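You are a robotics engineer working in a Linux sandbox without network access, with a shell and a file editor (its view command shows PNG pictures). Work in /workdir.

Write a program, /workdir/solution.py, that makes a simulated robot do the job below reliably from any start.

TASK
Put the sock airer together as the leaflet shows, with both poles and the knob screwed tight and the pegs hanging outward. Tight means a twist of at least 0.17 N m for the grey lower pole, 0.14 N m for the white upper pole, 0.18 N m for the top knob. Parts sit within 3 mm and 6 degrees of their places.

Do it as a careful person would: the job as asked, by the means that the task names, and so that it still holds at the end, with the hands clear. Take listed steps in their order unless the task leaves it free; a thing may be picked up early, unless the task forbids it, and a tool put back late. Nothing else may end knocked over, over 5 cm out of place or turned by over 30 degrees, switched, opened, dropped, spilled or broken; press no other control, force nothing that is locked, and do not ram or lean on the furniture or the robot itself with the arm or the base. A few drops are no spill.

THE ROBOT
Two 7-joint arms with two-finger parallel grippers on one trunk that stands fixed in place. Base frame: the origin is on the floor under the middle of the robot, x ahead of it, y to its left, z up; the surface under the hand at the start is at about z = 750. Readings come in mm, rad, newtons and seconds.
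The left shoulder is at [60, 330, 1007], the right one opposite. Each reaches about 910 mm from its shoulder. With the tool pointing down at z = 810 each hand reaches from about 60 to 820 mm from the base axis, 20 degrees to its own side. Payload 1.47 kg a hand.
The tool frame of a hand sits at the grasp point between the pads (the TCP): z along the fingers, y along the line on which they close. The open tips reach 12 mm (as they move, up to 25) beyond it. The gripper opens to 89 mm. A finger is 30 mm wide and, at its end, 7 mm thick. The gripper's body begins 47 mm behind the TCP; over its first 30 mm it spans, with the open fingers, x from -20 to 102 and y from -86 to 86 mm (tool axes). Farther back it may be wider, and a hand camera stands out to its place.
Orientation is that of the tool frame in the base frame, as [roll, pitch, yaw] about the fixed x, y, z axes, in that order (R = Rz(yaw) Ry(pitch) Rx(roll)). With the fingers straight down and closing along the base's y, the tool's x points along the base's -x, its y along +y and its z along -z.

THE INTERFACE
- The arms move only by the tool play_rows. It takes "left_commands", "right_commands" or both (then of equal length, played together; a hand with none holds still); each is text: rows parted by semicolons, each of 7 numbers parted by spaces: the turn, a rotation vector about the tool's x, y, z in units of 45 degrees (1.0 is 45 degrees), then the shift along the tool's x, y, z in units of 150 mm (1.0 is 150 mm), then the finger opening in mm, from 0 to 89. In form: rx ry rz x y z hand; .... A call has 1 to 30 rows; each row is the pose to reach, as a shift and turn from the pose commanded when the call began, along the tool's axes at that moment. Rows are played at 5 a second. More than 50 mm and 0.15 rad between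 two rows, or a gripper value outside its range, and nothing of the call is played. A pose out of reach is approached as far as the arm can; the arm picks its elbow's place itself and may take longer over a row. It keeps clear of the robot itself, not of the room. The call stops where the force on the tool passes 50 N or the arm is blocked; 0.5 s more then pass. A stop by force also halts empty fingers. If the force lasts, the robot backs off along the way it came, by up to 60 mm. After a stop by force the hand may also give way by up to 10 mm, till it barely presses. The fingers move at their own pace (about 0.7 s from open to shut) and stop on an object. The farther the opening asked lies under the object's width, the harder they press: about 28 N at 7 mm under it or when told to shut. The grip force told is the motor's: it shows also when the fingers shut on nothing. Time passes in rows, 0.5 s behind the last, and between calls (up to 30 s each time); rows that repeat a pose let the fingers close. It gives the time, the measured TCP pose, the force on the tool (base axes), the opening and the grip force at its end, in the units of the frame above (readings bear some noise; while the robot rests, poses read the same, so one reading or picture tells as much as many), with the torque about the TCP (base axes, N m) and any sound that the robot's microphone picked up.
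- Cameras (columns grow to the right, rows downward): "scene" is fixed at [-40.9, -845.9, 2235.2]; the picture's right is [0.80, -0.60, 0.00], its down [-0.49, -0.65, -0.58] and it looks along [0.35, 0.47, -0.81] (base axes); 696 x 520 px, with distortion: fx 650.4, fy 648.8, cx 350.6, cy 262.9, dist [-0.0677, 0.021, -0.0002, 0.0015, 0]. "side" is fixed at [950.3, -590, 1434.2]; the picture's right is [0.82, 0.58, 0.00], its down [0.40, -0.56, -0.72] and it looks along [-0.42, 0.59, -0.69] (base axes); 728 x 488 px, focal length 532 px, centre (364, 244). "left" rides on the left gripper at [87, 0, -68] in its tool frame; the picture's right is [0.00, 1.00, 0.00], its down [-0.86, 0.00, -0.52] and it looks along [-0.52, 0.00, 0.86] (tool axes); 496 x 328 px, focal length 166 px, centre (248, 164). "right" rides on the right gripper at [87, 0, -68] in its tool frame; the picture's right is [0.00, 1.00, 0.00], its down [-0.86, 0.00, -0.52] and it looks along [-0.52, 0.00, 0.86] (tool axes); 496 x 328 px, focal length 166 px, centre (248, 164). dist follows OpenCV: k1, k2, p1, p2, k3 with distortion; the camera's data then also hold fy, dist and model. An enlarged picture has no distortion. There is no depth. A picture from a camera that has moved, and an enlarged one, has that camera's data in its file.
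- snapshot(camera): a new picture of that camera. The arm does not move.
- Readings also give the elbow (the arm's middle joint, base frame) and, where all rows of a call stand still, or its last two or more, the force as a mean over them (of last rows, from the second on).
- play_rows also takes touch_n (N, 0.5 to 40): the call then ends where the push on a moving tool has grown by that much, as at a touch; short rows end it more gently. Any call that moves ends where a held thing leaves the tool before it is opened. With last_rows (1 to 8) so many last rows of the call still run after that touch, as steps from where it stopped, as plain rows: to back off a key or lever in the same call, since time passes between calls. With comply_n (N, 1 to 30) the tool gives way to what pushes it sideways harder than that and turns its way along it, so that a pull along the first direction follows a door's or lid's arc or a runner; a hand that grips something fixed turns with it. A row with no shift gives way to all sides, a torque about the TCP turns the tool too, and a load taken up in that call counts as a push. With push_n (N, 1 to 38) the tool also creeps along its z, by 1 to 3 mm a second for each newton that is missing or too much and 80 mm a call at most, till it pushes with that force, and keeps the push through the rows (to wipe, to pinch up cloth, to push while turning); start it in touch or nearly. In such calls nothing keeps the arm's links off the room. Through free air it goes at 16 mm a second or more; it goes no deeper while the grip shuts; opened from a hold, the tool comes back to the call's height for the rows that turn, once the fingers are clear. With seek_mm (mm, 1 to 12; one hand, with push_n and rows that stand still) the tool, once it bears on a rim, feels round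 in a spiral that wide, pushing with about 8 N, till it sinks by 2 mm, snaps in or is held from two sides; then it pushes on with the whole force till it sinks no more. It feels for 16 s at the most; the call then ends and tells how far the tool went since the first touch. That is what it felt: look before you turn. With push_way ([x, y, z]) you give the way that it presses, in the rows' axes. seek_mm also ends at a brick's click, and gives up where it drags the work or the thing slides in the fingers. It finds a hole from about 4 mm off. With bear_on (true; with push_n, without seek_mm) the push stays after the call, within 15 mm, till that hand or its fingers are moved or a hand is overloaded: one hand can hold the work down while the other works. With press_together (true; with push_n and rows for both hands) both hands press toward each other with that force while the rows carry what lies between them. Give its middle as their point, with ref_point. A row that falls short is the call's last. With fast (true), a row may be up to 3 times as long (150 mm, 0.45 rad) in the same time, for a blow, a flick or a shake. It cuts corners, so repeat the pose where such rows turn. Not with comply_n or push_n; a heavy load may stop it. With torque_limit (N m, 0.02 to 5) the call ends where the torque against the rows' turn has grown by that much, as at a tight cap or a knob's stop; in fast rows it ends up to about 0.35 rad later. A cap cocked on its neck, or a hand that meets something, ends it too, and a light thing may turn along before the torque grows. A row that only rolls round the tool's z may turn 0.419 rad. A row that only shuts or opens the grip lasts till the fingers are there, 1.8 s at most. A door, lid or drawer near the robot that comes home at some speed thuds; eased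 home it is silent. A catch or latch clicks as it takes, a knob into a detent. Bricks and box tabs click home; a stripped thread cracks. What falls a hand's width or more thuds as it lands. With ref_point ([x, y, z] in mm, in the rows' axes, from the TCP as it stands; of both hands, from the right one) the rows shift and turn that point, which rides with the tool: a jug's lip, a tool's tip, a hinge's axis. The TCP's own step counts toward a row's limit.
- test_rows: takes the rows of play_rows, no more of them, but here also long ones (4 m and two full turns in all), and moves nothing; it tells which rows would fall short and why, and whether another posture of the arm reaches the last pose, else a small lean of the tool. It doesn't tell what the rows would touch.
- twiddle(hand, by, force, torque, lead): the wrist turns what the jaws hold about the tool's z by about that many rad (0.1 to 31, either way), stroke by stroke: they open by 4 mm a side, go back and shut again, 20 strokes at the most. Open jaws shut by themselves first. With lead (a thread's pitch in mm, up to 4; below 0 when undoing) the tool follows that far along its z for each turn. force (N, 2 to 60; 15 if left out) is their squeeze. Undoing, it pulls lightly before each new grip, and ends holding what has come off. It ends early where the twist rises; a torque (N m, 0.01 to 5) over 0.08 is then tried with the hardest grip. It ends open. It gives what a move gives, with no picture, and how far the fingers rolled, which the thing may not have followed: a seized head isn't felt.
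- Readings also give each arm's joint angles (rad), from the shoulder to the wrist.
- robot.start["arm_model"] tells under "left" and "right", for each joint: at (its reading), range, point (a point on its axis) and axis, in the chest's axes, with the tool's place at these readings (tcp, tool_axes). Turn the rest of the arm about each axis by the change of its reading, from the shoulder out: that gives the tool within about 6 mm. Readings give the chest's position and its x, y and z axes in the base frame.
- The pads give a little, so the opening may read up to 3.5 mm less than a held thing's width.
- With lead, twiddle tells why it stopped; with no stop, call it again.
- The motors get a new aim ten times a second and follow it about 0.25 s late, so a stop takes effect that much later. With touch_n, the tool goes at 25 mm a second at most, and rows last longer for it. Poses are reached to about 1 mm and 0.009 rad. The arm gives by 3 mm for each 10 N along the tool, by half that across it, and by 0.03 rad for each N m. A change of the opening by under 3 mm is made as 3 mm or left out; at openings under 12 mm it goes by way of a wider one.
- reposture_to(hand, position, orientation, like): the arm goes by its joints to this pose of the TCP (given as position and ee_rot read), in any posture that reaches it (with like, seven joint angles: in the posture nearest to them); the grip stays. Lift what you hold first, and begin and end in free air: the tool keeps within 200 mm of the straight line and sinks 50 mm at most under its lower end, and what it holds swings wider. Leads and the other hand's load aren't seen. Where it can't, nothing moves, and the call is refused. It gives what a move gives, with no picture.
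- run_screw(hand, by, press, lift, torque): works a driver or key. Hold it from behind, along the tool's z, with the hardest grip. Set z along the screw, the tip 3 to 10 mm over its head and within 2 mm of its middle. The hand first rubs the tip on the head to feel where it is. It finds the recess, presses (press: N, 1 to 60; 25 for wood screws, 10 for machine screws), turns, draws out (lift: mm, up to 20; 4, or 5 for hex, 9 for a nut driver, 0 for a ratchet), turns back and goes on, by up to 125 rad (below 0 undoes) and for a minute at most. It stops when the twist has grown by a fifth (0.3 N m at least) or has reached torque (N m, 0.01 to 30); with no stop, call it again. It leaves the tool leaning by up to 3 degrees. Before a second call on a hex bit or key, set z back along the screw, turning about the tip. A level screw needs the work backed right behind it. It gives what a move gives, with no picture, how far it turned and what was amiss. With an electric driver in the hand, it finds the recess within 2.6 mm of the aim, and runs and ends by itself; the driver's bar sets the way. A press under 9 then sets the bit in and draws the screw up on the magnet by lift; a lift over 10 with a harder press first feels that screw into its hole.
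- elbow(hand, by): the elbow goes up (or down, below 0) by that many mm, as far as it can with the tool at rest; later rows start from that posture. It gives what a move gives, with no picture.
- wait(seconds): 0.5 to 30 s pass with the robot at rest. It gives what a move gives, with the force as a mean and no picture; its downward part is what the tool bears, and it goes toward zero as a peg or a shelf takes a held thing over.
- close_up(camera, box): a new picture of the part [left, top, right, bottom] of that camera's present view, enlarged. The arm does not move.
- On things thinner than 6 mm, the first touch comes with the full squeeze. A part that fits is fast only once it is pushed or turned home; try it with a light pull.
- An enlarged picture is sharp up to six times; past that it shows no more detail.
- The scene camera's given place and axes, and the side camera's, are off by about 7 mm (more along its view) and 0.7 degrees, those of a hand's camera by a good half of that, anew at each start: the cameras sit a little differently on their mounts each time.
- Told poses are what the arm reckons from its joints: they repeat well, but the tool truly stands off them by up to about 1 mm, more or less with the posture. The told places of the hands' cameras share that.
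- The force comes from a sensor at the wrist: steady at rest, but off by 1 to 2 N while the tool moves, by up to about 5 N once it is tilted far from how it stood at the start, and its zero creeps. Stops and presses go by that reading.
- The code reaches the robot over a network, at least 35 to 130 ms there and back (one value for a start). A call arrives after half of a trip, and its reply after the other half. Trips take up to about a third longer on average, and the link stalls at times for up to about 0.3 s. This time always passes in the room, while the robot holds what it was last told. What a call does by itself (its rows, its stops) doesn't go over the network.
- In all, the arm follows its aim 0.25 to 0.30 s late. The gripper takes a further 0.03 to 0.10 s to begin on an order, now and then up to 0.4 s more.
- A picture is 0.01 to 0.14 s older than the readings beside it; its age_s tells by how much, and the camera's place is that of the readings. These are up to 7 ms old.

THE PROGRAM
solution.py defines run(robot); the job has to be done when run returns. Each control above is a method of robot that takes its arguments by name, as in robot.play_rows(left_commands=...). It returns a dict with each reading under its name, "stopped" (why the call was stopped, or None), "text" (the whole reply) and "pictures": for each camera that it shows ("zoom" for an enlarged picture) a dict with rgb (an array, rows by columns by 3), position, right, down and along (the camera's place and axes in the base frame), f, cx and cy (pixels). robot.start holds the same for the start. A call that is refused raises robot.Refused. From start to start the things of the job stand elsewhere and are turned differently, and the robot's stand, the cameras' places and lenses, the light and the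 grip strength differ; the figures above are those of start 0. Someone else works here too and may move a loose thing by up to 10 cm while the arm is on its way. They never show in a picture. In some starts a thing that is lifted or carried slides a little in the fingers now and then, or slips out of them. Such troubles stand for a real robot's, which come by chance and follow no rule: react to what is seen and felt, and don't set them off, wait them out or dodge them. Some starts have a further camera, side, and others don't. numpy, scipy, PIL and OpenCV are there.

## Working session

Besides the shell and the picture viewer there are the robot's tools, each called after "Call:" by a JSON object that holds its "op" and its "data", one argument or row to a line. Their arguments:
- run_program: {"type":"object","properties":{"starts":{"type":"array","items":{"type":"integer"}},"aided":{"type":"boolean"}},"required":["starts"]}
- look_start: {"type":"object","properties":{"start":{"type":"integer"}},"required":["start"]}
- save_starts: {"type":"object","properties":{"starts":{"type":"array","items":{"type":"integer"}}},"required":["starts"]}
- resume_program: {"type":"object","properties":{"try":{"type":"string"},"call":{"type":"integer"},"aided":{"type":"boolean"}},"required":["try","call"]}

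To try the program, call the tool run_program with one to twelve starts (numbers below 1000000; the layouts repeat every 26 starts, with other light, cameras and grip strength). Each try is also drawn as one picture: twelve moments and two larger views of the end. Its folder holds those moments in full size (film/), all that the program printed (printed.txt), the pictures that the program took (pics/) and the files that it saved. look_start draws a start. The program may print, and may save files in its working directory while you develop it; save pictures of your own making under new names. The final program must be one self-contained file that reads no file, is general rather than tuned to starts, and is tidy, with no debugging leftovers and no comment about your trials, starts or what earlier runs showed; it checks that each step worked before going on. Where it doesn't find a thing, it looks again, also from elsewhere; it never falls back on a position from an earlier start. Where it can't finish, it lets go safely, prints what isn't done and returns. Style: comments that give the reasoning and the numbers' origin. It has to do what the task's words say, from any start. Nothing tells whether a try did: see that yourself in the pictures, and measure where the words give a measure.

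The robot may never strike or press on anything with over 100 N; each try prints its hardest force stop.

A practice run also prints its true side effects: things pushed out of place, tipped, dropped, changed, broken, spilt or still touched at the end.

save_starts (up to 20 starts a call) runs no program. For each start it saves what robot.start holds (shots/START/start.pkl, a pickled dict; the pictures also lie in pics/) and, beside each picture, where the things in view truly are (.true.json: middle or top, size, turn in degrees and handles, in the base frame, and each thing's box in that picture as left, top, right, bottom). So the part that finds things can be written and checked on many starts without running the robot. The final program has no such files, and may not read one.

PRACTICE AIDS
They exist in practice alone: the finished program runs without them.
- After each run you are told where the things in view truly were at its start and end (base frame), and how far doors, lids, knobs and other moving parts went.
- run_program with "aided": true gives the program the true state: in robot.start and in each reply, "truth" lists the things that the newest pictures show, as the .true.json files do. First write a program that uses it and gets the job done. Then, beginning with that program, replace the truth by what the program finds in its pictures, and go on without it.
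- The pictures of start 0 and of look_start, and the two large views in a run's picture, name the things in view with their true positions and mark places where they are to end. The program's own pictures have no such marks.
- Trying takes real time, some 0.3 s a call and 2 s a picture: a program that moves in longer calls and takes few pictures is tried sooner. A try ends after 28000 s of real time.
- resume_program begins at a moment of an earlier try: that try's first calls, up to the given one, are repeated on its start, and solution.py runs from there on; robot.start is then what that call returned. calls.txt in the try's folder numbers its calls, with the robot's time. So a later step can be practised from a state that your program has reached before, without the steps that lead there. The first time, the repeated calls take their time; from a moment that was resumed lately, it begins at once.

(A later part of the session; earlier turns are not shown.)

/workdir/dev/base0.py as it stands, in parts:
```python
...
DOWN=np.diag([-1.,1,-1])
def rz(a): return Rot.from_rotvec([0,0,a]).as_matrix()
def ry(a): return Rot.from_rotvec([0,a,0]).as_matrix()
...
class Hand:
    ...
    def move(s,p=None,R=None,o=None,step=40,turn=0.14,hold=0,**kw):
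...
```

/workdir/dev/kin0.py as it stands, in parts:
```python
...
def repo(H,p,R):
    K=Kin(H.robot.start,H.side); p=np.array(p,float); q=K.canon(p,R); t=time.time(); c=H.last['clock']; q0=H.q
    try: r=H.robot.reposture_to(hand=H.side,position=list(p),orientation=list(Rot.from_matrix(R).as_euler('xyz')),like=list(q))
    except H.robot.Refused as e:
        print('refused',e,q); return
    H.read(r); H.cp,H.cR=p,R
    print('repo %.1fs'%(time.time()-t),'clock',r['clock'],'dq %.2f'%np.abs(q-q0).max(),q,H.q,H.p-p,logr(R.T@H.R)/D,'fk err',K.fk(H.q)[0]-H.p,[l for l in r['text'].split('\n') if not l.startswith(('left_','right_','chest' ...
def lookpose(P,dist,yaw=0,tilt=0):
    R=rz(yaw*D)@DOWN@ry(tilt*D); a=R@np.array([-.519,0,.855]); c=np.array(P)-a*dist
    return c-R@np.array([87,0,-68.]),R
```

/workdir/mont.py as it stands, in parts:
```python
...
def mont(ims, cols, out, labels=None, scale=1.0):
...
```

Call:
{"op": "run_program", "data": {
  "starts": [0,1,3,4],
  "aided": true
}}

```text
start 0: the program ran to its end; ended at 59 s after 57 calls; force stops 0; side effects: none; picture: runs/005_start0/film.png
truly, at the start (base frame, mm): airer foot middle [586.0, 25.0, 767.0], turned -131.0 degrees; drip dish middle [663.0, 355.0, 767.0], turned 90.0 degrees; slotted hub middle [525.0, 329.0, 772.0], turned 76.0 degrees; lock disc middle [408.0, 238.0, 765.0], turned 127.0 degrees; airer arm middle [450.0, -171.0, 781.0], turned -90.0 degrees; hanging peg middle [452.0, -368.0, 758.0], turned 163.0 degrees; airer arm middle [500.0, -171.0, 781.0], turned -90.0 degrees; hanging peg middle [480.0, -351.0, 764.0], turned 28.0 degrees; airer arm middle [550.0, -171.0, 781.0], turned -90.0 degrees; hanging peg middle [530.0, -270.0, 764.0], turned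 93.0 degrees; airer arm middle [600.0, -171.0, 781.0], turned -90.0 degrees; hanging peg middle [598.0, -265.0, 764.0], turned 132.0 degrees; airer arm middle [650.0, -171.0, 781.0], turned -90.0 degrees; hanging peg middle [765.0, -290.0, 758.0], turned -93.0 degrees; airer arm middle [700.0, -171.0, 781.0], turned -90.0 degrees; hanging peg middle [749.0, -177.0, 763.0], turned -35.0 degrees
truly, at the end (base frame, mm): airer foot middle [586.0, 25.0, 767.0], turned -131.0 degrees; drip dish middle [663.0, 355.0, 767.0], turned 90.0 degrees; slotted hub middle [525.0, 329.0, 772.0], turned 76.0 degrees; lock disc middle [408.0, 238.0, 765.0], turned 127.0 degrees; airer arm middle [450.0, -171.0, 781.0], turned -90.0 degrees; hanging peg middle [452.0, -368.0, 758.0], turned 163.0 degrees; airer arm middle [500.0, -171.0, 781.0], turned -90.0 degrees; hanging peg middle [480.0, -351.0, 764.0], turned 28.0 degrees; airer arm middle [550.0, -171.0, 781.0], turned -90.0 degrees; hanging peg middle [530.0, -270.0, 764.0], turned 93.0 degrees; airer arm middle [600.0, -171.0, 781.0], turned -90.0 degrees; hanging peg middle [598.0, -265.0, 764.0], turned 132.0 degrees; airer arm middle [650.0, -171.0, 781.0], turned -90.0 degrees; hanging peg middle [765.0, -290.0, 758.0], turned -93.0 degrees; airer arm middle [700.0, -171.0, 781.0], turned -90.0 degrees; hanging peg middle [749.0, -177.0, 763.0], turned -35.0 degrees
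1  0.  ] fk err [-0.27  0.35  0.18] []
repo 1.1s clock 23.4 dq 0.43 [0.48 0.07 0.   1.86 0.   1.21 0.48] [ 0.39  0.07  0.09  1.86 -0.01  1.21  0.49] [-0.8  0.5 -0.5] [-0.21 -0.11 -0.23] fk err [-0.02 -0.28  0.25] []
repo 3.9s clock 27.4 dq 2.88 [ 0.1  -0.12  0.    2.03  0.83  1.27  1.39] [ 0.02 -0.12  0.07  2.02  0.84  1.28  1.39] [0.  0.6 0.3] [ 0.12 -0.09 -0.09] fk err [-0.17 -0.24  0.51] []
repo 0.7s clock 28.3 dq 0.09 [0.48 0.07 0.   1.86 0.   1.21 0.48] [ 0.39  0.07  0.09  1.87 -0.01  1.21  0.48] [-0.5  0.2 -0.2] [-0.03  0.11 -0.11] fk err [-0.58  0.04  0.19] []
move right 0.7s 1 clock 29.2 p [499.5 -99.8 999.8] err [-0.5  0.2 -0.2] [-0.03  0.11 -0.11] q [ 0.39  0.07  0.09  1.87 -0.01  1.21  0.48] F [ 0.1 -0.6 -0.1] w 88.8 None []
move right 1.6s 1 clock 32.9 p [499.5 -99.8 999.8] err [-0.5  0.2 -0.2] [-0.03  0.11 -0.11] q [ 0.39  0.07  0.09  1.87 -0.01  1.21  0.48] F [ 0.1 -0.4 -0.3] w 39.6 None []
move right 1.1s 1 clock 35.4 p [499.5 -99.8 999.8] err [-0.5  0.2 -0.2] [-0.03  0.11 -0.11] q [ 0.39  0.07  0.09  1.87 -0.01  1.21  0.48] F [ 0.1 -0.4 -0.3] w 0.0 None []
repo 2.5s clock 39.3 dq 1.57 [0.48 0.07 0.   1.86 0.   1.21 2.05] [ 0.43  0.07  0.06  1.86 -0.01  1.21  2.06] [-0.5  0.  -0.2] [0.09 0.11 0.07] fk err [0.31 0.04 0.95] []
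move right 1.2s 1 clock 40.8 p [ 499.5 -100.   999.8] err [-0.5  0.  -0.2] [0.09 0.11 0.07] q [ 0.43  0.07  0.06  1.86 -0.01  1.21  2.06] F [ 0.5 -0.3  0.1] w 88.8 None []
move right 0.8s 1 clock 44.5 p [ 499.5 -100.   999.8] err [-0.5  0.  -0.2] [0.09 0.11 0.07] q [ 0.43  0.07  0.06  1.86 -0.01  1.21  2.06] F [ 0.4 -0.3 -0.2] w 40.0 None []
move right 1.2s 1 clock 47.0 p [ 499.5 -100.   999.8] err [-0.5  0.  -0.2] [0.09 0.11 0.07] q [ 0.43  0.07  0.06  1.86 -0.01  1.21  2.06] F [ 0.3 -0.4  0.1] w 0.0 None []
repo 1.5s clock 50.0 dq 0.79 [0.48 0.07 0.   1.86 0.   1.21 1.27] [ 0.4   0.07  0.08  1.87 -0.01  1.21  1.27] [-0.5  0.  -0.2] [-0.02  0.11 -0.02] fk err [-0.3  -0.16  0.16] []
move right 1.0s 1 clock 51.5 p [ 499.5 -100.   999.8] err [-0.5  0.  -0.2] [-0.02  0.11 -0.02] q [ 0.4   0.07  0.08  1.87 -0.01  1.21  1.27] F [ 0.2 -0.4  0. ] w 88.8 None []
move right 1.1s 1 clock 55.3 p [ 499.5 -100.   999.8] err [-0.5  0.  -0.2] [-0.02  0.11 -0.02] q [ 0.4   0.07  0.08  1.87 -0.01  1.21  1.27] F [ 0.2 -0.5 -0.1] w 39.6 None []
move right 1.1s 1 clock 57.8 p [ 499.5 -100.   999.8] err [-0.5  0.  -0.2] [-0.02  0.11 -0.02] q [ 0.4   0.07  0.08  1.87 -0.01  1.21  1.27] F [ 0.2 -0.3 -0.2] w 0.0 None []
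wall 1798085385.9326873

start 1: the program ran to its end; ended at 60 s after 57 calls; force stops 0; side effects: none; picture: runs/005_start1/film.png
truly, at the start (base frame, mm): airer foot middle [677.0, 2.0, 767.0], turned -16.0 degrees; drip dish middle [693.0, 289.0, 767.0], turned 161.0 degrees; slotted hub middle [470.0, 336.0, 772.0], turned -7.0 degrees; lock disc middle [479.0, 185.0, 766.0], turned 14.0 degrees; airer arm middle [455.0, -177.0, 781.0], turned -95.0 degrees; hanging peg middle [481.0, -379.0, 761.0], turned 146.0 degrees; airer arm middle [505.0, -181.0, 781.0], turned -95.0 degrees; hanging peg middle [552.0, -399.0, 756.0], turned 106.0 degrees; airer arm middle [555.0, -185.0, 781.0], turned -95.0 degrees; hanging peg middle [407.0, -250.0, 762.0], turned -98.0 degrees; airer arm middle [605.0, -189.0, 781.0], turned -95.0 degrees; hanging peg middle [608.0, -385.0, 761.0], turned 59.0 degrees; airer arm middle [655.0, -194.0, 781.0], turned -95.0 degrees; hanging peg middle [740.0, -262.0, 762.0], turned -46.0 degrees; airer arm middle [701.0, -197.0, 781.0], turned -102.0 degrees; hanging peg middle [774.0, -181.0, 758.0], turned 179.0 degrees
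truly, at the end (base frame, mm): airer foot middle [677.0, 2.0, 767.0], turned -16.0 degrees; drip dish middle [693.0, 289.0, 767.0], turned 161.0 degrees; slotted hub middle [470.0, 336.0, 772.0], turned -7.0 degrees; lock disc middle [479.0, 185.0, 766.0], turned 14.0 degrees; airer arm middle [455.0, -177.0, 781.0], turned -95.0 degrees; hanging peg middle [481.0, -379.0, 761.0], turned 146.0 degrees; airer arm middle [505.0, -181.0, 781.0], turned -95.0 degrees; hanging peg middle [552.0, -399.0, 756.0], turned 106.0 degrees; airer arm middle [555.0, -185.0, 781.0], turned -95.0 degrees; hanging peg middle [407.0, -250.0, 762.0], turned -98.0 degrees; airer arm middle [605.0, -189.0, 781.0], turned -95.0 degrees; hanging peg middle [608.0, -385.0, 761.0], turned 59.0 degrees; airer arm middle [655.0, -194.0, 781.0], turned -95.0 degrees; hanging peg middle [740.0, -262.0, 762.0], turned -46.0 degrees; airer arm middle [701.0, -197.0, 781.0], turned -102.0 degrees; hanging peg middle [774.0, -181.0, 758.0], turned 179.0 degrees
 -0.11] []
repo 1.7s clock 23.0 dq 0.44 [ 0.48  0.07  0.    1.86 -0.    1.21  0.48] [ 0.34  0.07  0.14  1.87 -0.01  1.21  0.48] [ 0.1 -1.2  0.5] [ 0.09 -0.   -0.  ] fk err [-0.56 -0.12 -0.71] []
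repo 4.2s clock 27.1 dq 2.89 [ 0.1  -0.12  0.    2.02  0.83  1.27  1.39] [ 0.02 -0.12  0.07  2.02  0.83  1.28  1.39] [0.  0.  0.3] [0.16 0.08 0.07] fk err [0.3  0.39 0.34] []
repo 1.4s clock 28.9 dq 0.14 [ 0.48  0.07  0.    1.86 -0.    1.21  0.48] [ 0.34  0.07  0.14  1.86 -0.01  1.21  0.49] [ 0.4 -0.1 -0.3] [ 0.09 -0.   -0.  ] fk err [-0.15 -0.29 -0.87] []
move right 1.2s 1 clock 29.7 p [ 500.5 -100.2  999.7] err [ 0.5 -0.2 -0.3] [ 0.09 -0.   -0.  ] q [ 0.34  0.07  0.14  1.86 -0.01  1.21  0.49] F [-0.3  0.   0.1] w 88.8 None []
move right 1.1s 1 clock 33.4 p [ 499.7 -100.1 1000.6] err [-0.3 -0.1  0.6] [ 0.09 -0.   -0.  ] q [ 0.34  0.07  0.14  1.86 -0.01  1.21  0.49] F [-0.5 -0.4 -0.2] w 40.4 None []
move right 1.1s 1 clock 35.9 p [ 499.7 -100.1 1000.6] err [-0.3 -0.1  0.6] [ 0.09 -0.   -0.  ] q [ 0.34  0.07  0.14  1.86 -0.01  1.21  0.49] F [ 0.  -0.3 -0.3] w 0.0 None []
repo 2.7s clock 39.7 dq 1.56 [ 0.48  0.07  0.    1.86 -0.    1.21  2.05] [ 0.38  0.07  0.1   1.87 -0.01  1.21  2.06] [-0.2  0.  -0.2] [ 0.09 -0.   -0.1 ] fk err [0.14 0.05 0.15] []
move right 1.8s 1 clock 41.4 p [499.8 -99.6 999.9] err [-0.2  0.4 -0.1] [ 0.09 -0.   -0.1 ] q [ 0.38  0.07  0.1   1.86 -0.01  1.21  2.06] F [-0.4 -0.1 -0.1] w 88.8 None []
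move right 0.9s 1 clock 45.1 p [499.8 -99.6 999.9] err [-0.2  0.4 -0.1] [ 0.09 -0.   -0.1 ] q [ 0.38  0.07  0.1   1.86 -0.01  1.21  2.06] F [-0.3  0.1 -0.1] w 40.4 None []
move right 1.1s 1 clock 47.5 p [499.8 -99.6 999.9] err [-0.2  0.4 -0.1] [ 0.09 -0.   -0.1 ] q [ 0.38  0.07  0.1   1.86 -0.01  1.21  2.06] F [-0.3 -0.3 -0.1] w 0.0 None []
repo 1.6s clock 50.5 dq 0.79 [ 0.48  0.07  0.    1.86 -0.    1.21  1.27] [ 0.36  0.07  0.13  1.86 -0.01  1.21  1.27] [-0.1  0.4  0. ] [ 0.09 -0.11 -0.19] fk err [-0.14  0.14 -0.24] []
move right 1.8s 1 clock 52.1 p [ 499.8  -99.6 1000. ] err [-0.2  0.4  0. ] [ 0.09 -0.11 -0.19] q [ 0.36  0.07  0.13  1.86 -0.01  1.21  1.27] F [ 0.  -0.2 -0.1] w 88.8 None []
move right 0.9s 1 clock 55.9 p [ 499.8  -99.6 1000. ] err [-0.2  0.4  0. ] [ 0.09 -0.11 -0.19] q [ 0.36  0.07  0.13  1.86 -0.01  1.21  1.27] F [0.  0.  0.2] w 40.4 None []
move right 0.8s 1 clock 58.3 p [499.8 -99.7 999.9] err [-0.2  0.3 -0.1] [ 0.09 -0.11 -0.19] q [ 0.36  0.07  0.13  1.86 -0.01  1.21  1.27] F [-0.1  0.  -0.1] w 0.0 None []
wall 1798085383.6447978

start 3: the program ran to its end; ended at 60 s after 57 calls; force stops 0; side effects: none; picture: runs/005_start3/film.png
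truly, at the start (base frame, mm): airer foot middle [647.0, -78.0, 767.0], turned 115.0 degrees; drip dish middle [663.0, 255.0, 767.0], turned 90.0 degrees; slotted hub middle [498.0, 336.0, 771.0], turned -163.0 degrees; lock disc middle [458.0, 226.0, 766.0], turned 178.0 degrees; airer arm middle [442.0, -272.0, 781.0], turned -90.0 degrees; hanging peg middle [435.0, -434.0, 764.0], turned 41.0 degrees; airer arm middle [492.0, -272.0, 781.0], turned -90.0 degrees; hanging peg middle [512.0, -454.0, 763.0], turned -61.0 degrees; airer arm middle [542.0, -273.0, 781.0], turned -90.0 degrees; hanging peg middle [417.0, -378.0, 761.0], turned 3.0 degrees; airer arm middle [592.0, -273.0, 781.0], turned -90.0 degrees; hanging peg middle [665.0, -490.0, 756.0], turned 59.0 degrees; airer arm middle [642.0, -273.0, 781.0], turned -90.0 degrees; hanging peg middle [768.0, -394.0, 758.0], turned -142.0 degrees; airer arm middle [692.0, -273.0, 781.0], turned -90.0 degrees; hanging peg middle [732.0, -254.0, 762.0], turned 176.0 degrees
truly, at the end (base frame, mm): airer foot middle [647.0, -78.0, 767.0], turned 115.0 degrees; drip dish middle [663.0, 255.0, 767.0], turned 90.0 degrees; slotted hub middle [498.0, 336.0, 771.0], turned -163.0 degrees; lock disc middle [458.0, 226.0, 766.0], turned 178.0 degrees; airer arm middle [442.0, -272.0, 781.0], turned -90.0 degrees; hanging peg middle [435.0, -434.0, 764.0], turned 41.0 degrees; airer arm middle [492.0, -272.0, 781.0], turned -90.0 degrees; hanging peg middle [512.0, -454.0, 763.0], turned -61.0 degrees; airer arm middle [542.0, -273.0, 781.0], turned -90.0 degrees; hanging peg middle [417.0, -378.0, 761.0], turned 3.0 degrees; airer arm middle [592.0, -273.0, 781.0], turned -90.0 degrees; hanging peg middle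 [665.0, -490.0, 756.0], turned 59.0 degrees; airer arm middle [642.0, -273.0, 781.0], turned -90.0 degrees; hanging peg middle [768.0, -394.0, 758.0], turned -142.0 degrees; airer arm middle [692.0, -273.0, 781.0], turned -90.0 degrees; hanging peg middle [732.0, -254.0, 762.0], turned 176.0 degrees
.96  0.01  1.47  0.07] [ 0.  -0.2 -0.1] [-0.02  0.11  0.23] fk err [0.45 0.03 0.32] []
repo 1.5s clock 23.1 dq 0.44 [0.48 0.07 0.   1.86 0.   1.21 0.48] [ 0.41  0.07  0.08  1.86 -0.01  1.21  0.49] [-0.4  0.7  0. ] [-0.09  0.   -0.  ] fk err [ 0.62 -0.78  0.55] []
repo 4.1s clock 27.3 dq 2.88 [ 0.1  -0.12  0.    2.03  0.83  1.27  1.39] [ 0.04 -0.12  0.05  2.02  0.83  1.27  1.39] [ 0.2 -0.5 -0.5] [-0.04  0.02 -0.01] fk err [0.14 1.03 0.2 ] []
repo 0.7s clock 28.2 dq 0.08 [0.48 0.07 0.   1.86 0.   1.21 0.48] [ 0.4   0.07  0.08  1.86 -0.01  1.21  0.49] [0.1 0.1 0.1] [0.02 0.11 0.11] fk err [ 0.32 -0.73  0.74] []
move right 1.3s 1 clock 29.1 p [ 500.1  -99.8 1000.1] err [0.1 0.2 0.1] [0.02 0.11 0.11] q [ 0.4   0.07  0.08  1.86 -0.01  1.21  0.49] F [ 0.1  0.2 -0.3] w 88.7 None []
move right 1.2s 1 clock 33.0 p [ 500.1  -99.9 1000.1] err [0.1 0.1 0.1] [0.02 0.11 0.11] q [ 0.4   0.07  0.08  1.86 -0.01  1.21  0.49] F [0.  0.3 0.1] w 39.6 None []
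move right 1.1s 1 clock 35.6 p [ 500.1  -99.9 1000.1] err [0.1 0.1 0.1] [0.02 0.11 0.11] q [ 0.4   0.07  0.08  1.86 -0.01  1.21  0.49] F [0.1 0.3 0.1] w 0.0 None []
repo 2.4s clock 39.5 dq 1.56 [0.48 0.07 0.   1.86 0.   1.21 2.05] [ 0.44  0.07  0.04  1.86 -0.01  1.21  2.06] [ 0.1 -0.1  0.1] [0.09 0.   0.07] fk err [ 0.12 -0.17  0.67] []
move right 1.6s 1 clock 41.0 p [ 500.1 -100.1 1000.1] err [ 0.1 -0.1  0.1] [0.09 0.   0.01] q [ 0.44  0.07  0.04  1.86 -0.01  1.21  2.06] F [ 0.   0.  -0.3] w 88.7 None []
move right 1.0s 1 clock 44.9 p [ 500.1 -100.1 1000.1] err [ 0.1 -0.1  0.1] [0.09 0.   0.01] q [ 0.44  0.07  0.04  1.86 -0.01  1.21  2.06] F [-0.1  0.1  0. ] w 40.0 None []
move right 0.9s 1 clock 47.5 p [ 500.1 -100.1 1000.1] err [ 0.1 -0.1  0.1] [0.09 0.   0.01] q [ 0.44  0.07  0.04  1.86 -0.01  1.21  2.06] F [-0.1  0.1 -0.1] w 0.0 None []
repo 1.8s clock 50.6 dq 0.79 [0.48 0.07 0.   1.86 0.   1.21 1.27] [ 0.41  0.07  0.07  1.86 -0.01  1.21  1.27] [0.  0.  0.1] [-0.02  0.11 -0.02] fk err [-0.04  0.24  0.72] []
move right 1.5s 1 clock 52.1 p [ 500. -100. 1000.] err [0. 0. 0.] [-0.02  0.11  0.09] q [ 0.41  0.07  0.07  1.86 -0.01  1.21  1.27] F [ 0.4  0.3 -0.2] w 88.7 None []
move right 1.0s 1 clock 56.1 p [ 500. -100. 1000.] err [0. 0. 0.] [-0.02  0.11  0.09] q [ 0.41  0.07  0.07  1.86 -0.01  1.21  1.27] F [ 0.5  0.1 -0.1] w 40.0 None []
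move right 1.2s 1 clock 58.7 p [ 500. -100. 1000.] err [0. 0. 0.] [-0.02  0.11  0.09] q [ 0.41  0.07  0.07  1.86 -0.01  1.21  1.27] F [ 0.4 -0.1 -0.2] w 0.0 None []
wall 1798085384.7600942

start 4: the program ran to its end; ended at 56 s after 57 calls; force stops 0; side effects: none; picture: runs/005_start4/film.png
truly, at the start (base frame, mm): airer foot middle [615.0, -81.0, 767.0], turned 30.0 degrees; drip dish middle [654.0, 276.0, 767.0], turned 89.0 degrees; slotted hub middle [470.0, 298.0, 772.0], turned 28.0 degrees; lock disc middle [537.0, 192.0, 766.0], turned 87.0 degrees; airer arm middle [450.0, -271.0, 781.0], turned -90.0 degrees; hanging peg middle [618.0, -373.0, 764.0], turned 114.0 degrees; airer arm middle [500.0, -271.0, 781.0], turned -90.0 degrees; hanging peg middle [451.0, -483.0, 758.0], turned 3.0 degrees; airer arm middle [550.0, -271.0, 781.0], turned -90.0 degrees; hanging peg middle [700.0, -454.0, 764.0], turned -160.0 degrees; airer arm middle [600.0, -271.0, 781.0], turned -90.0 degrees; hanging peg middle [523.0, -355.0, 764.0], turned -85.0 degrees; airer arm middle [650.0, -271.0, 781.0], turned -90.0 degrees; hanging peg middle [776.0, -321.0, 756.0], turned 34.0 degrees; airer arm middle [700.0, -271.0, 781.0], turned -90.0 degrees; hanging peg middle [728.0, -403.0, 763.0], turned 23.0 degrees
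truly, at the end (base frame, mm): airer foot middle [615.0, -81.0, 767.0], turned 30.0 degrees; drip dish middle [654.0, 276.0, 767.0], turned 89.0 degrees; slotted hub middle [470.0, 298.0, 772.0], turned 28.0 degrees; lock disc middle [537.0, 192.0, 766.0], turned 87.0 degrees; airer arm middle [450.0, -271.0, 781.0], turned -90.0 degrees; hanging peg middle [618.0, -373.0, 764.0], turned 114.0 degrees; airer arm middle [500.0, -271.0, 781.0], turned -90.0 degrees; hanging peg middle [451.0, -483.0, 758.0], turned 3.0 degrees; airer arm middle [550.0, -271.0, 781.0], turned -90.0 degrees; airer arm middle [600.0, -271.0, 781.0], turned -90.0 degrees; hanging peg middle [523.0, -355.0, 764.0], turned -85.0 degrees; airer arm middle [650.0, -271.0, 781.0], turned -90.0 degrees; hanging peg middle [776.0, -321.0, 756.0], turned 34.0 degrees; airer arm middle [700.0, -271.0, 781.0], turned -90.0 degrees; hanging peg middle [728.0, -403.0, 763.0], turned 23.0 degrees; grey lower pole middle [841.0, 209.0, 791.0], turned -110.0 degrees
8 -0.64  0.53] []
repo 1.2s clock 21.5 dq 0.44 [0.48 0.07 0.   1.86 0.   1.21 0.48] [ 0.38  0.07  0.11  1.85 -0.01  1.22  0.49] [-0.2  0.7  0. ] [-0.38 -0.23 -0.12] fk err [ 0.19 -0.82  0.35] []
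repo 3.4s clock 25.5 dq 2.88 [ 0.09 -0.12  0.    2.02  0.83  1.27  1.39] [ 0.03 -0.12  0.06  2.02  0.83  1.28  1.39] [ 0.  -0.3  0.1] [ 0.08  0.02 -0.01] fk err [ 0.12 -0.17 -0.07] []
repo 1.1s clock 26.3 dq 0.11 [0.48 0.07 0.   1.86 0.   1.21 0.48] [ 0.38  0.07  0.1   1.87 -0.01  1.21  0.49] [ 0.1  0.  -0.2] [ 0.09 -0.   -0.  ] fk err [-0.09 -0.69  0.25] []
move right 0.7s 1 clock 27.2 p [ 500.1 -100.   999.8] err [ 0.1  0.  -0.2] [ 0.09 -0.   -0.  ] q [ 0.38  0.07  0.1   1.87 -0.01  1.21  0.49] F [ 0.2  0.4 -0.2] w 89.0 None []
move right 1.0s 1 clock 30.7 p [ 500.1 -100.   999.8] err [ 0.1  0.  -0.2] [ 0.09 -0.   -0.  ] q [ 0.38  0.07  0.1   1.87 -0.01  1.21  0.49] F [ 0.1  0.3 -0.3] w 40.3 None []
move right 1.1s 1 clock 33.1 p [ 500.1 -100.   999.8] err [ 0.1  0.  -0.2] [ 0.09 -0.   -0.  ] q [ 0.38  0.07  0.1   1.87 -0.01  1.21  0.49] F [0.1 0.3 0. ] w 0.0 None []
repo 2.4s clock 36.9 dq 1.57 [0.48 0.07 0.   1.86 0.   1.21 2.05] [ 0.41  0.07  0.07  1.87 -0.01  1.2   2.05] [-0.1 -0.1 -0.3] [ 0.21 -0.   -0.22] fk err [-0.25 -0.14 -0.45] []
move right 1.6s 1 clock 38.3 p [ 500.  -100.1  999.7] err [ 0.  -0.1 -0.3] [ 0.21 -0.   -0.22] q [ 0.41  0.07  0.07  1.87 -0.01  1.2   2.05] F [ 0.   0.1 -0.3] w 88.3 None []
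move right 1.1s 1 clock 41.9 p [ 500.  -100.1  999.7] err [ 0.  -0.1 -0.3] [ 0.21 -0.   -0.22] q [ 0.41  0.07  0.07  1.87 -0.01  1.2   2.05] F [-0.1  0.3 -0.3] w 39.7 None []
move right 1.0s 1 clock 44.3 p [ 500.  -100.1  999.7] err [ 0.  -0.1 -0.3] [ 0.21 -0.   -0.22] q [ 0.41  0.07  0.07  1.87 -0.01  1.2   2.05] F [-0.1  0.2 -0.3] w 0.0 None []
repo 1.6s clock 47.2 dq 0.79 [0.48 0.07 0.   1.86 0.   1.21 1.27] [ 0.39  0.07  0.1   1.87 -0.01  1.2   1.27] [-0.1 -0.1 -0.4] [0.09 0.   0.09] fk err [-0.24 -0.17 -0.28] []
move right 1.6s 1 clock 48.6 p [ 499.9 -100.1  999.6] err [-0.1 -0.1 -0.4] [ 0.09 -0.   -0.02] q [ 0.39  0.07  0.09  1.87 -0.01  1.2   1.27] F [ 0.1  0.  -0.5] w 89.0 None []
move right 0.9s 1 clock 52.1 p [ 499.9 -100.1  999.6] err [-0.1 -0.1 -0.4] [ 0.09 -0.   -0.02] q [ 0.39  0.07  0.09  1.87 -0.01  1.2   1.27] F [-0.1 -0.1 -0.4] w 40.0 None []
move right 1.1s 1 clock 54.5 p [ 499.9 -100.1  999.6] err [-0.1 -0.1 -0.4] [ 0.09 -0.   -0.02] q [ 0.39  0.07  0.09  1.87 -0.01  1.2   1.27] F [-0.2  0.  -0.4] w 0.0 None []
wall 1798085379.6556628
```

```bash
cd /workdir; grep wall runs/*/printed.txt; d=$(ls -d runs/*start0 | tail -1); echo $d; cut -c1-330 $d/printed.txt | head -30
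```

```text
runs/005_start0/printed.txt:wall 1798085324.8047445
runs/005_start0/printed.txt:wall 1798085385.9326873
runs/005_start1/printed.txt:wall 1798085323.3769891
runs/005_start1/printed.txt:wall 1798085383.6447978
runs/005_start3/printed.txt:wall 1798085324.84156
runs/005_start3/printed.txt:wall 1798085384.7600942
runs/005_start4/printed.txt:wall 1798085323.6466198
runs/005_start4/printed.txt:wall 1798085379.6556628
runs/005_start0
wall 1798085324.8047445
move left 1.1s 3 clock 1.2 p [ 485.1  222.3 1100.1] err [-0.2 -0.5  0.1] [ 0.07 -0.11  0.07] q [ 1.64 -0.41 -1.12  1.79 -0.37  1.54 -2.58] F [ 0.  -0.2 -0.2] w 88.8 None []
repo 2.4s clock 3.9 dq 1.57 [ 0.08 -0.29  0.    1.96 -0.    1.47 -1.49] [ 0.09 -0.29 -0.01  1.96 -0.    1.47 -1.49] [-0.4 -0.2 -0.7] [-0.03  0.11 -0.27] fk err [-0.22  0.69  0.42] []
move right 0.8s 1 clock 4.8 p [ 420.7 -193.1 1099.7] err [ 0.2  0.2 -0.3] [ 0.   -0.11  0.  ] q [ 1.42 -0.5  -0.8   1.96 -0.35  1.55 -2.44] F [ 0.3 -0.2  0.2] w 88.8 None []
repo 2.2s clock 7.2 dq 1.35 [ 0.08 -0.29  0.    1.96  0.    1.47 -1.49] [ 0.08 -0.29 -0.01  1.96  0.    1.48 -1.49] [-0.3  0.2 -0.3] [0.15 0.29 0.22] fk err [-0.3  -0.42  0.64] []
move right 1.2s 1 clock 8.1 p [ 449.5 -299.8 1100. ] err [-0.5  0.2  0. ] [0.03 0.29 0.1 ] q [ 0.09 -0.29 -0.01  1.96  0.    1.48 -1.49] F [0.5 0.1 0.2] w 88.8 None []
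move right 0.7s 1 clock 9.0 p [ 450.7 -300.5 1100.1] err [ 0.4 -0.5  0.1] [0.03 0.29 0.1 ] q [ 0.08 -0.29 -0.01  1.96  0.    1.47 -1.49] F [0.4 0.  0.1] w 88.8 None []
move right 0.7s 1 clock 9.8 p [ 450.6 -300.4 1100.1] err [ 0.  -0.4  0.1] [0.03 0.29 0.1 ] q [ 0.08 -0.29 -0.01  1.96  0.    1.47 -1.49] F [ 0.5 -0.2  0.3] w 88.8 None []
move right 0.7s 1 clock 10.7 p [ 450.6 -300.4 1100. ] err [-0.3 -0.4  0. ] [0.03 0.29 0.1 ] q [ 0.08 -0.29 -0.01  1.96  0.    1.47 -1.49] F [ 0.4 -0.1  0. ] w 88.8 None []
move right 0.8s 1 clock 11.6 p [ 450.6 -300.4 1100.1] err [ 0.  -0.4  0.1] [0.03 0.29 0.1 ] q [ 0.08 -0.29 -0.01  1.96  0.    1.47 -1.49] F [ 0.5 -0.1  0. ] w 88.8 None []
move right 0.8s 1 clock 12.4 p [ 450.6 -300.4 1100.1] err [ 0.3 -0.4  0.1] [0.03 0.29 0.1 ] q [ 0.08 -0.29 -0.01  1.96  0.    1.47 -1.49] F [ 0.5 -0.3  0. ] w 88.8 None []
move right 1.3s 1 clock 13.3 p [ 450.6 -300.4 1100.1] err [ 0.6 -0.4  0.1] [0.03 0.29 0.1 ] q [ 0.08 -0.29 -0.01  1.96  0.    1.47 -1.49] F [ 0.4 -0.1  0.1] w 88.8 None []
move right 0.7s 1 clock 14.2 p [ 449.4 -299.7 1100.2] err [-0.6 -0.2  0.2] [0.03 0.29 0.1 ] q [ 0.09 -0.29 -0.01  1.96  0.    1.47 -1.49] F [0.  0.3 0. ] w 88.8 None []
move right 0.7s 1 clock 15.0 p [ 449.5 -299.8 1100.1] err [-0.5  0.2  0.1] [0.03 0.29 0.1 ] q [ 0.09 -0.29 -0.01  1.96  0.    1.47 -1.49] F [ 0.  -0.1  0.2] w 88.8 None []
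move right 0.7s 1 clock 15.9 p [ 449.4 -300.  1097.8] err [-0.6  0.  -0.2] [0.03 0.29 0.1 ] q [ 0.09 -0.29 -0.01  1.97  0.    1.47 -1.49] F [0.4 0.  0.1] w 88.8 None []
move right 0.6s 1 clock 16.8 p [ 449.5 -300.  1095.9] err [-0.5  0.  -0.1] [0.03 0.29 0.1 ] q [ 0.09 -0.29 -0.01  1.97  0.    1.46 -1.49] F [ 0.3 -0.4  0. ] w 88.8 None []
move right 0.6s 1 clock 17.7 p [ 449.5 -300.  1076.2] err [-0.5  0.   0.2] [0.03 0.29 0.1 ] q [ 0.09 -0.3  -0.01  2.03  0.    1.41 -1.49] F [ 0.  -0.5 -0.2] w 88.8 None []
move right 1.2s 1 clock 18.6 p [ 449.4 -300.1 1076.1] err [-0.6 -0.1  0.1] [0.03 0.29 0.1 ] q [ 0.09 -0.3  -0.01  2.04  0.    1.41 -1.49] F [ 0.3 -0.3  0. ] w 88.8 None []
move right 0.7s 1 clock 19.4 p [ 449.4 -300.1 1076. ] err [-0.6 -0.1  0. ] [0.03 0.29 0.1 ] q [ 0.09 -0.3  -0.01  2.03  0.    1.41 -1.49] F [ 0.4 -0.4  0.1] w 88.8 None []
repo 2.3s clock 22.0 dq 1.57 [ 0.08 -0.29  0.    1.96  0.    1.47  0.08] [ 0.05 -0.29  0.03  1.96  0.01  1.47  0.07] [0.4 0.1 0. ] [-0.02  0.11  0.  ] fk err [-0.27  0.35  0.18] []
repo 1.1s clock 23.4 dq 0.43 [0.48 0.07 0.   1.86 0.   1.21 0.48] [ 0.39  0.07  0.09  1.86 -0.01  1.21  0.49] [-0.8  0.5 -0.5] [-0.21 -0.11 -0.23] fk err [-0.02 -0.28  0.25] []
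repo 3.9s clock 27.4 dq 2.88 [ 0.1  -0.12  0.    2.03  0.83  1.27  1.39] [ 0.02 -0.12  0.07  2.02  0.84  1.28  1.39] [0.  0.6 0.3] [ 0.12 -0.09 -0.09] fk err [-0.17 -0.24  0.51] []
repo 0.7s clock 28.3 dq 0.09 [0.48 0.07 0.   1.86 0.   1.21 0.48] [ 0.39  0.07  0.09  1.87 -0.01  1.21  0.48] [-0.5  0.2 -0.2] [-0.03  0.11 -0.11] fk err [-0.58  0.04  0.19] []
move right 0.7s 1 clock 29.2 p [499.5 -99.8 999.8] err [-0.5  0.2 -0.2] [-0.03  0.11 -0.11] q [ 0.39  0.07  0.09  1.87 -0.01  1.21  0.48] F [ 0.1 -0.6 -0.1] w 88.8 None []
move right 1.6s 1 clock 32.9 p [499.5 -99.8 999.8] err [-0.5  0.2 -0.2] [-0.03  0.11 -0.11] q [ 0.39  0.07  0.09  1.87 -0.01  1.21  0.48] F [ 0.1 -0.4 -0.3] w 39.6 None []
move right 1.1s 1 clock 35.4 p [499.5 -99.8 999.8] err [-0.5  0.2 -0.2] [-0.03  0.11 -0.11] q [ 0.39  0.07  0.09  1.87 -0.01  1.21  0.48] F [ 0.1 -0.4 -0.3] w 0.0 None []
repo 2.5s clock 39.3 dq 1.57 [0.48 0.07 0.   1.86 0.   1.21 2.05] [ 0.43  0.07  0.06  1.86 -0.01  1.21  2.06] [-0.5  0.  -0.2] [0.09 0.11 0.07] fk err [0.31 0.04 0.95] []
move right 1.2s 1 clock 40.8 p [ 499.5 -100.   999.8] err [-0.5  0.  -0.2] [0.09 0.11 0.07] q [ 0.43  0.07  0.06  1.86 -0.01  1.21  2.06] F [ 0.5 -0.3  0.1] w 88.8 None []
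move right 0.8s 1 clock 44.5 p [ 499.5 -100.   999.8] err [-0.5  0.  -0.2] [0.09 0.11 0.07] q [ 0.43  0.07  0.06  1.86 -0.01  1.21  2.06] F [ 0.4 -0.3 -0.2] w 40.0 None []
move right 1.2s 1 clock 47.0 p [ 499.5 -100.   999.8] err [-0.5  0.  -0.2] [0.09 0.11 0.07] q [ 0.43  0.07  0.06  1.86 -0.01  1.21  2.06] F [ 0.3 -0.4  0.1] w 0.0 None []
```

```bash
cd /workdir; python3 -c "
import pickle,mont
D=pickle.load(open('runs/005_start1/data.pkl','rb'))
mont.mont([d['pics'][0]['rgb'][::-1,::-1].copy() for d in D[:9]],3,'pics/a.png',labels=[d['tag'] for d in D])
"
```

```text
(no output)
```

View /workdir/pics/a.png

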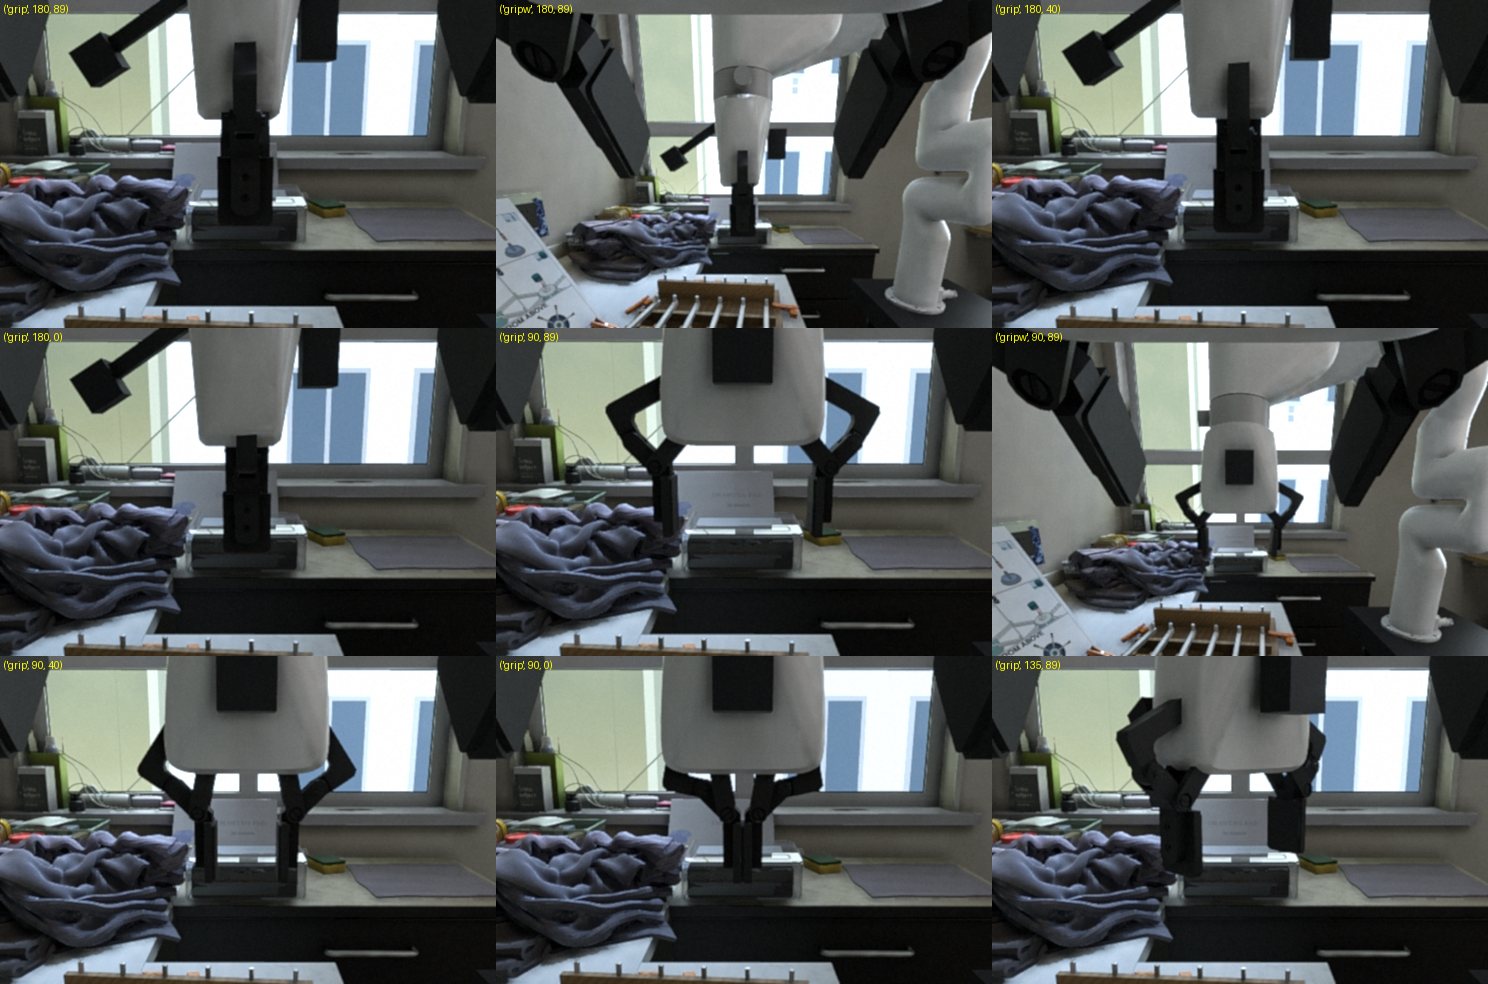

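```bash
cd /workdir; python3 -c "
import pickle,numpy as np
np.set_printoptions(precision=4,suppress=True)
D=pickle.load(open('runs/004_start2/data.pkl','rb'))
for d in D[::2]:
    c=d['pics'][1]; print(d['side'],d['R'].T@(c['position']-d['p']),d['R'].T@c['along'],d['R'].T@c['right'], c['position']-d['pics'][0]['position'])
"
cat > dev/t.py <<'EOF'
import sys
def run(robot):
    sys.stdout=open('log.txt','w')
    print('wall',time.time())
    L=Hand(robot,'left'); Rr=Hand(robot,'right')
    data=[]; T={}
    def note(r):
        for t in r.get('truth',[]): T[(t['name'],tuple(t['centre']))]=t
        return r
    note(robot.start)
    def rec(H,tag,box=None):
        r=note(robot.snapshot(camera=H.side) if box is None else robot.close_up(camera=H.side,box=[int(b) for b in box]))
        data.append(dict(side=H.side,p=H.p,R=H.R,q=H.q,w=H.width,tag=tag,pic=list(r['pictures'].values())[0]))
    def at(H,tag,P,rad):
        c=H.p+H.R@np.array([87,0,-68.]); v=H.R.T@(np.array(P)-c)
        z=v@[-.519,0,.855]; u=248+166.1*v[1]/z; w=164+166.1*(v@[-.855,0,-.519])/z
        if not(0<u<496 and 0<w<320): return
        h=min(164,max(27,166*rad*np.linalg.norm(v)/z/z)); b=h*496/328
        u=np.clip(u,b,496-b); w=np.clip(w,h,328-h)
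        rec(H,tag,[u-b,w-h,u+b,w+h])
    def cam(H,c,yaw,tilt):
        R=rz(yaw*D)@DOWN@ry(tilt*D); repo(H,np.array(c)-R@np.array([87,0,-68.]),R); robot.wait(seconds=0.5)
    home=lambda H,sg: repo(H,[380,380*sg,1080],rz(180*D)@DOWN)
    for H,sg in ((L,1),(Rr,-1)):
        H.move(H.cp+[0,0,1100-H.cp[2]]); home(H,sg)
    foot=np.array([t for t in T.values() if 'foot' in t['name']][0]['centre'])
    for H,sg in ((L,1),(Rr,-1)):
        for k,(c,tilt) in enumerate([([470,foot[1]+sg*130,1100],45),([470,foot[1]+sg*400,1100],45),([620,foot[1]+sg*280,1060],31)]):
            cam(H,c,180,tilt); rec(H,('over',k)); rec(H,('over2',k),[108,40,388,225])
            for key,t in list(T.items()):
                if (t['centre'][1]-foot[1])*sg>50 and 'arm' not in t['name']: at(H,('part',key,k),t['centre'],max(t['size'])*.62)
            if sg<0:
                A=[t['centre'] for t in T.values() if 'arm' in t['name']]
                at(H,('arms',k),np.mean(A,0)+[0,-40,0],190); at(H,('arms2',k),np.mean(A,0),70)
        for k,(dist,yaw,tilt) in enumerate([(230,180,31),(330,180,55),(230,sg*-90,0),(230,sg*-135,10),(230,sg*100,15),(240,sg*-20,0)]):
            repo(H,*lookpose(foot,dist,yaw,tilt)); robot.wait(seconds=0.5)
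            at(H,('foot',k),foot,82); at(H,('stud',k),foot,20)
            if k==1: rec(H,('leaflet',k))
        cam(H,[560,foot[1],1000],180,31)
        rec(H,('hand',89))
        rec(H,('finger',89,0),[120,192,220,258]); rec(H,('finger',89,1),[276,192,376,258])
        H.move(o=30,hold=3); rec(H,('finger',30,0),[188,175,308,255])
        H.move(o=0,hold=3); rec(H,('finger',0,0),[198,175,298,241]); rec(H,('hand',0))
        H.move(o=89); home(H,sg)
    pickle.dump(dict(data=data,truth=T,start=robot.start),open('data.pkl','wb'))
    print('wall',time.time()); sys.stdout.flush()
EOF
cat dev/base0.py dev/kin0.py dev/t.py > solution.py; df -h /workdir
```

```text
right [ 87.1072  -0.0323 -67.7391] [-0.5176 -0.0011  0.8557] [-0.0021  1.     -0.    ] [ 0.  -0.2  0.2]
right [ 85.9357   0.4747 -67.7291] [-0.5186 -0.0004  0.8551] [0.0001 1.     0.0005] [0.  0.1 0. ]
right [ 86.6004   1.059  -67.3295] [-0.518   0.001   0.8554] [0.0023 1.     0.0002] [ 0.   0.2 -0.2]
right [ 86.7958   0.3979 -68.2092] [-0.5162  0.0013  0.8565] [ 0.0009  1.     -0.0009] [0.1 0.  0.1]
right [ 85.8998   0.8179 -67.444 ] [-0.5176 -0.0001  0.8557] [-0.0004  1.     -0.0002] [-0.1  0.   0. ]
left [ 86.4061   0.0438 -67.8976] [-0.5177  0.0018  0.8555] [ 0.0012  1.     -0.0014] [0.  0.  0.4]
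left [ 86.9924   0.7714 -66.5482] [-0.5143  0.0008  0.8576] [0.003  1.     0.0007] [-0.1  0.4 -0.3]
Filesystem      Size  Used Avail Use% Mounted on
/dev/vda        252G  1.5G   80G   2% /
```

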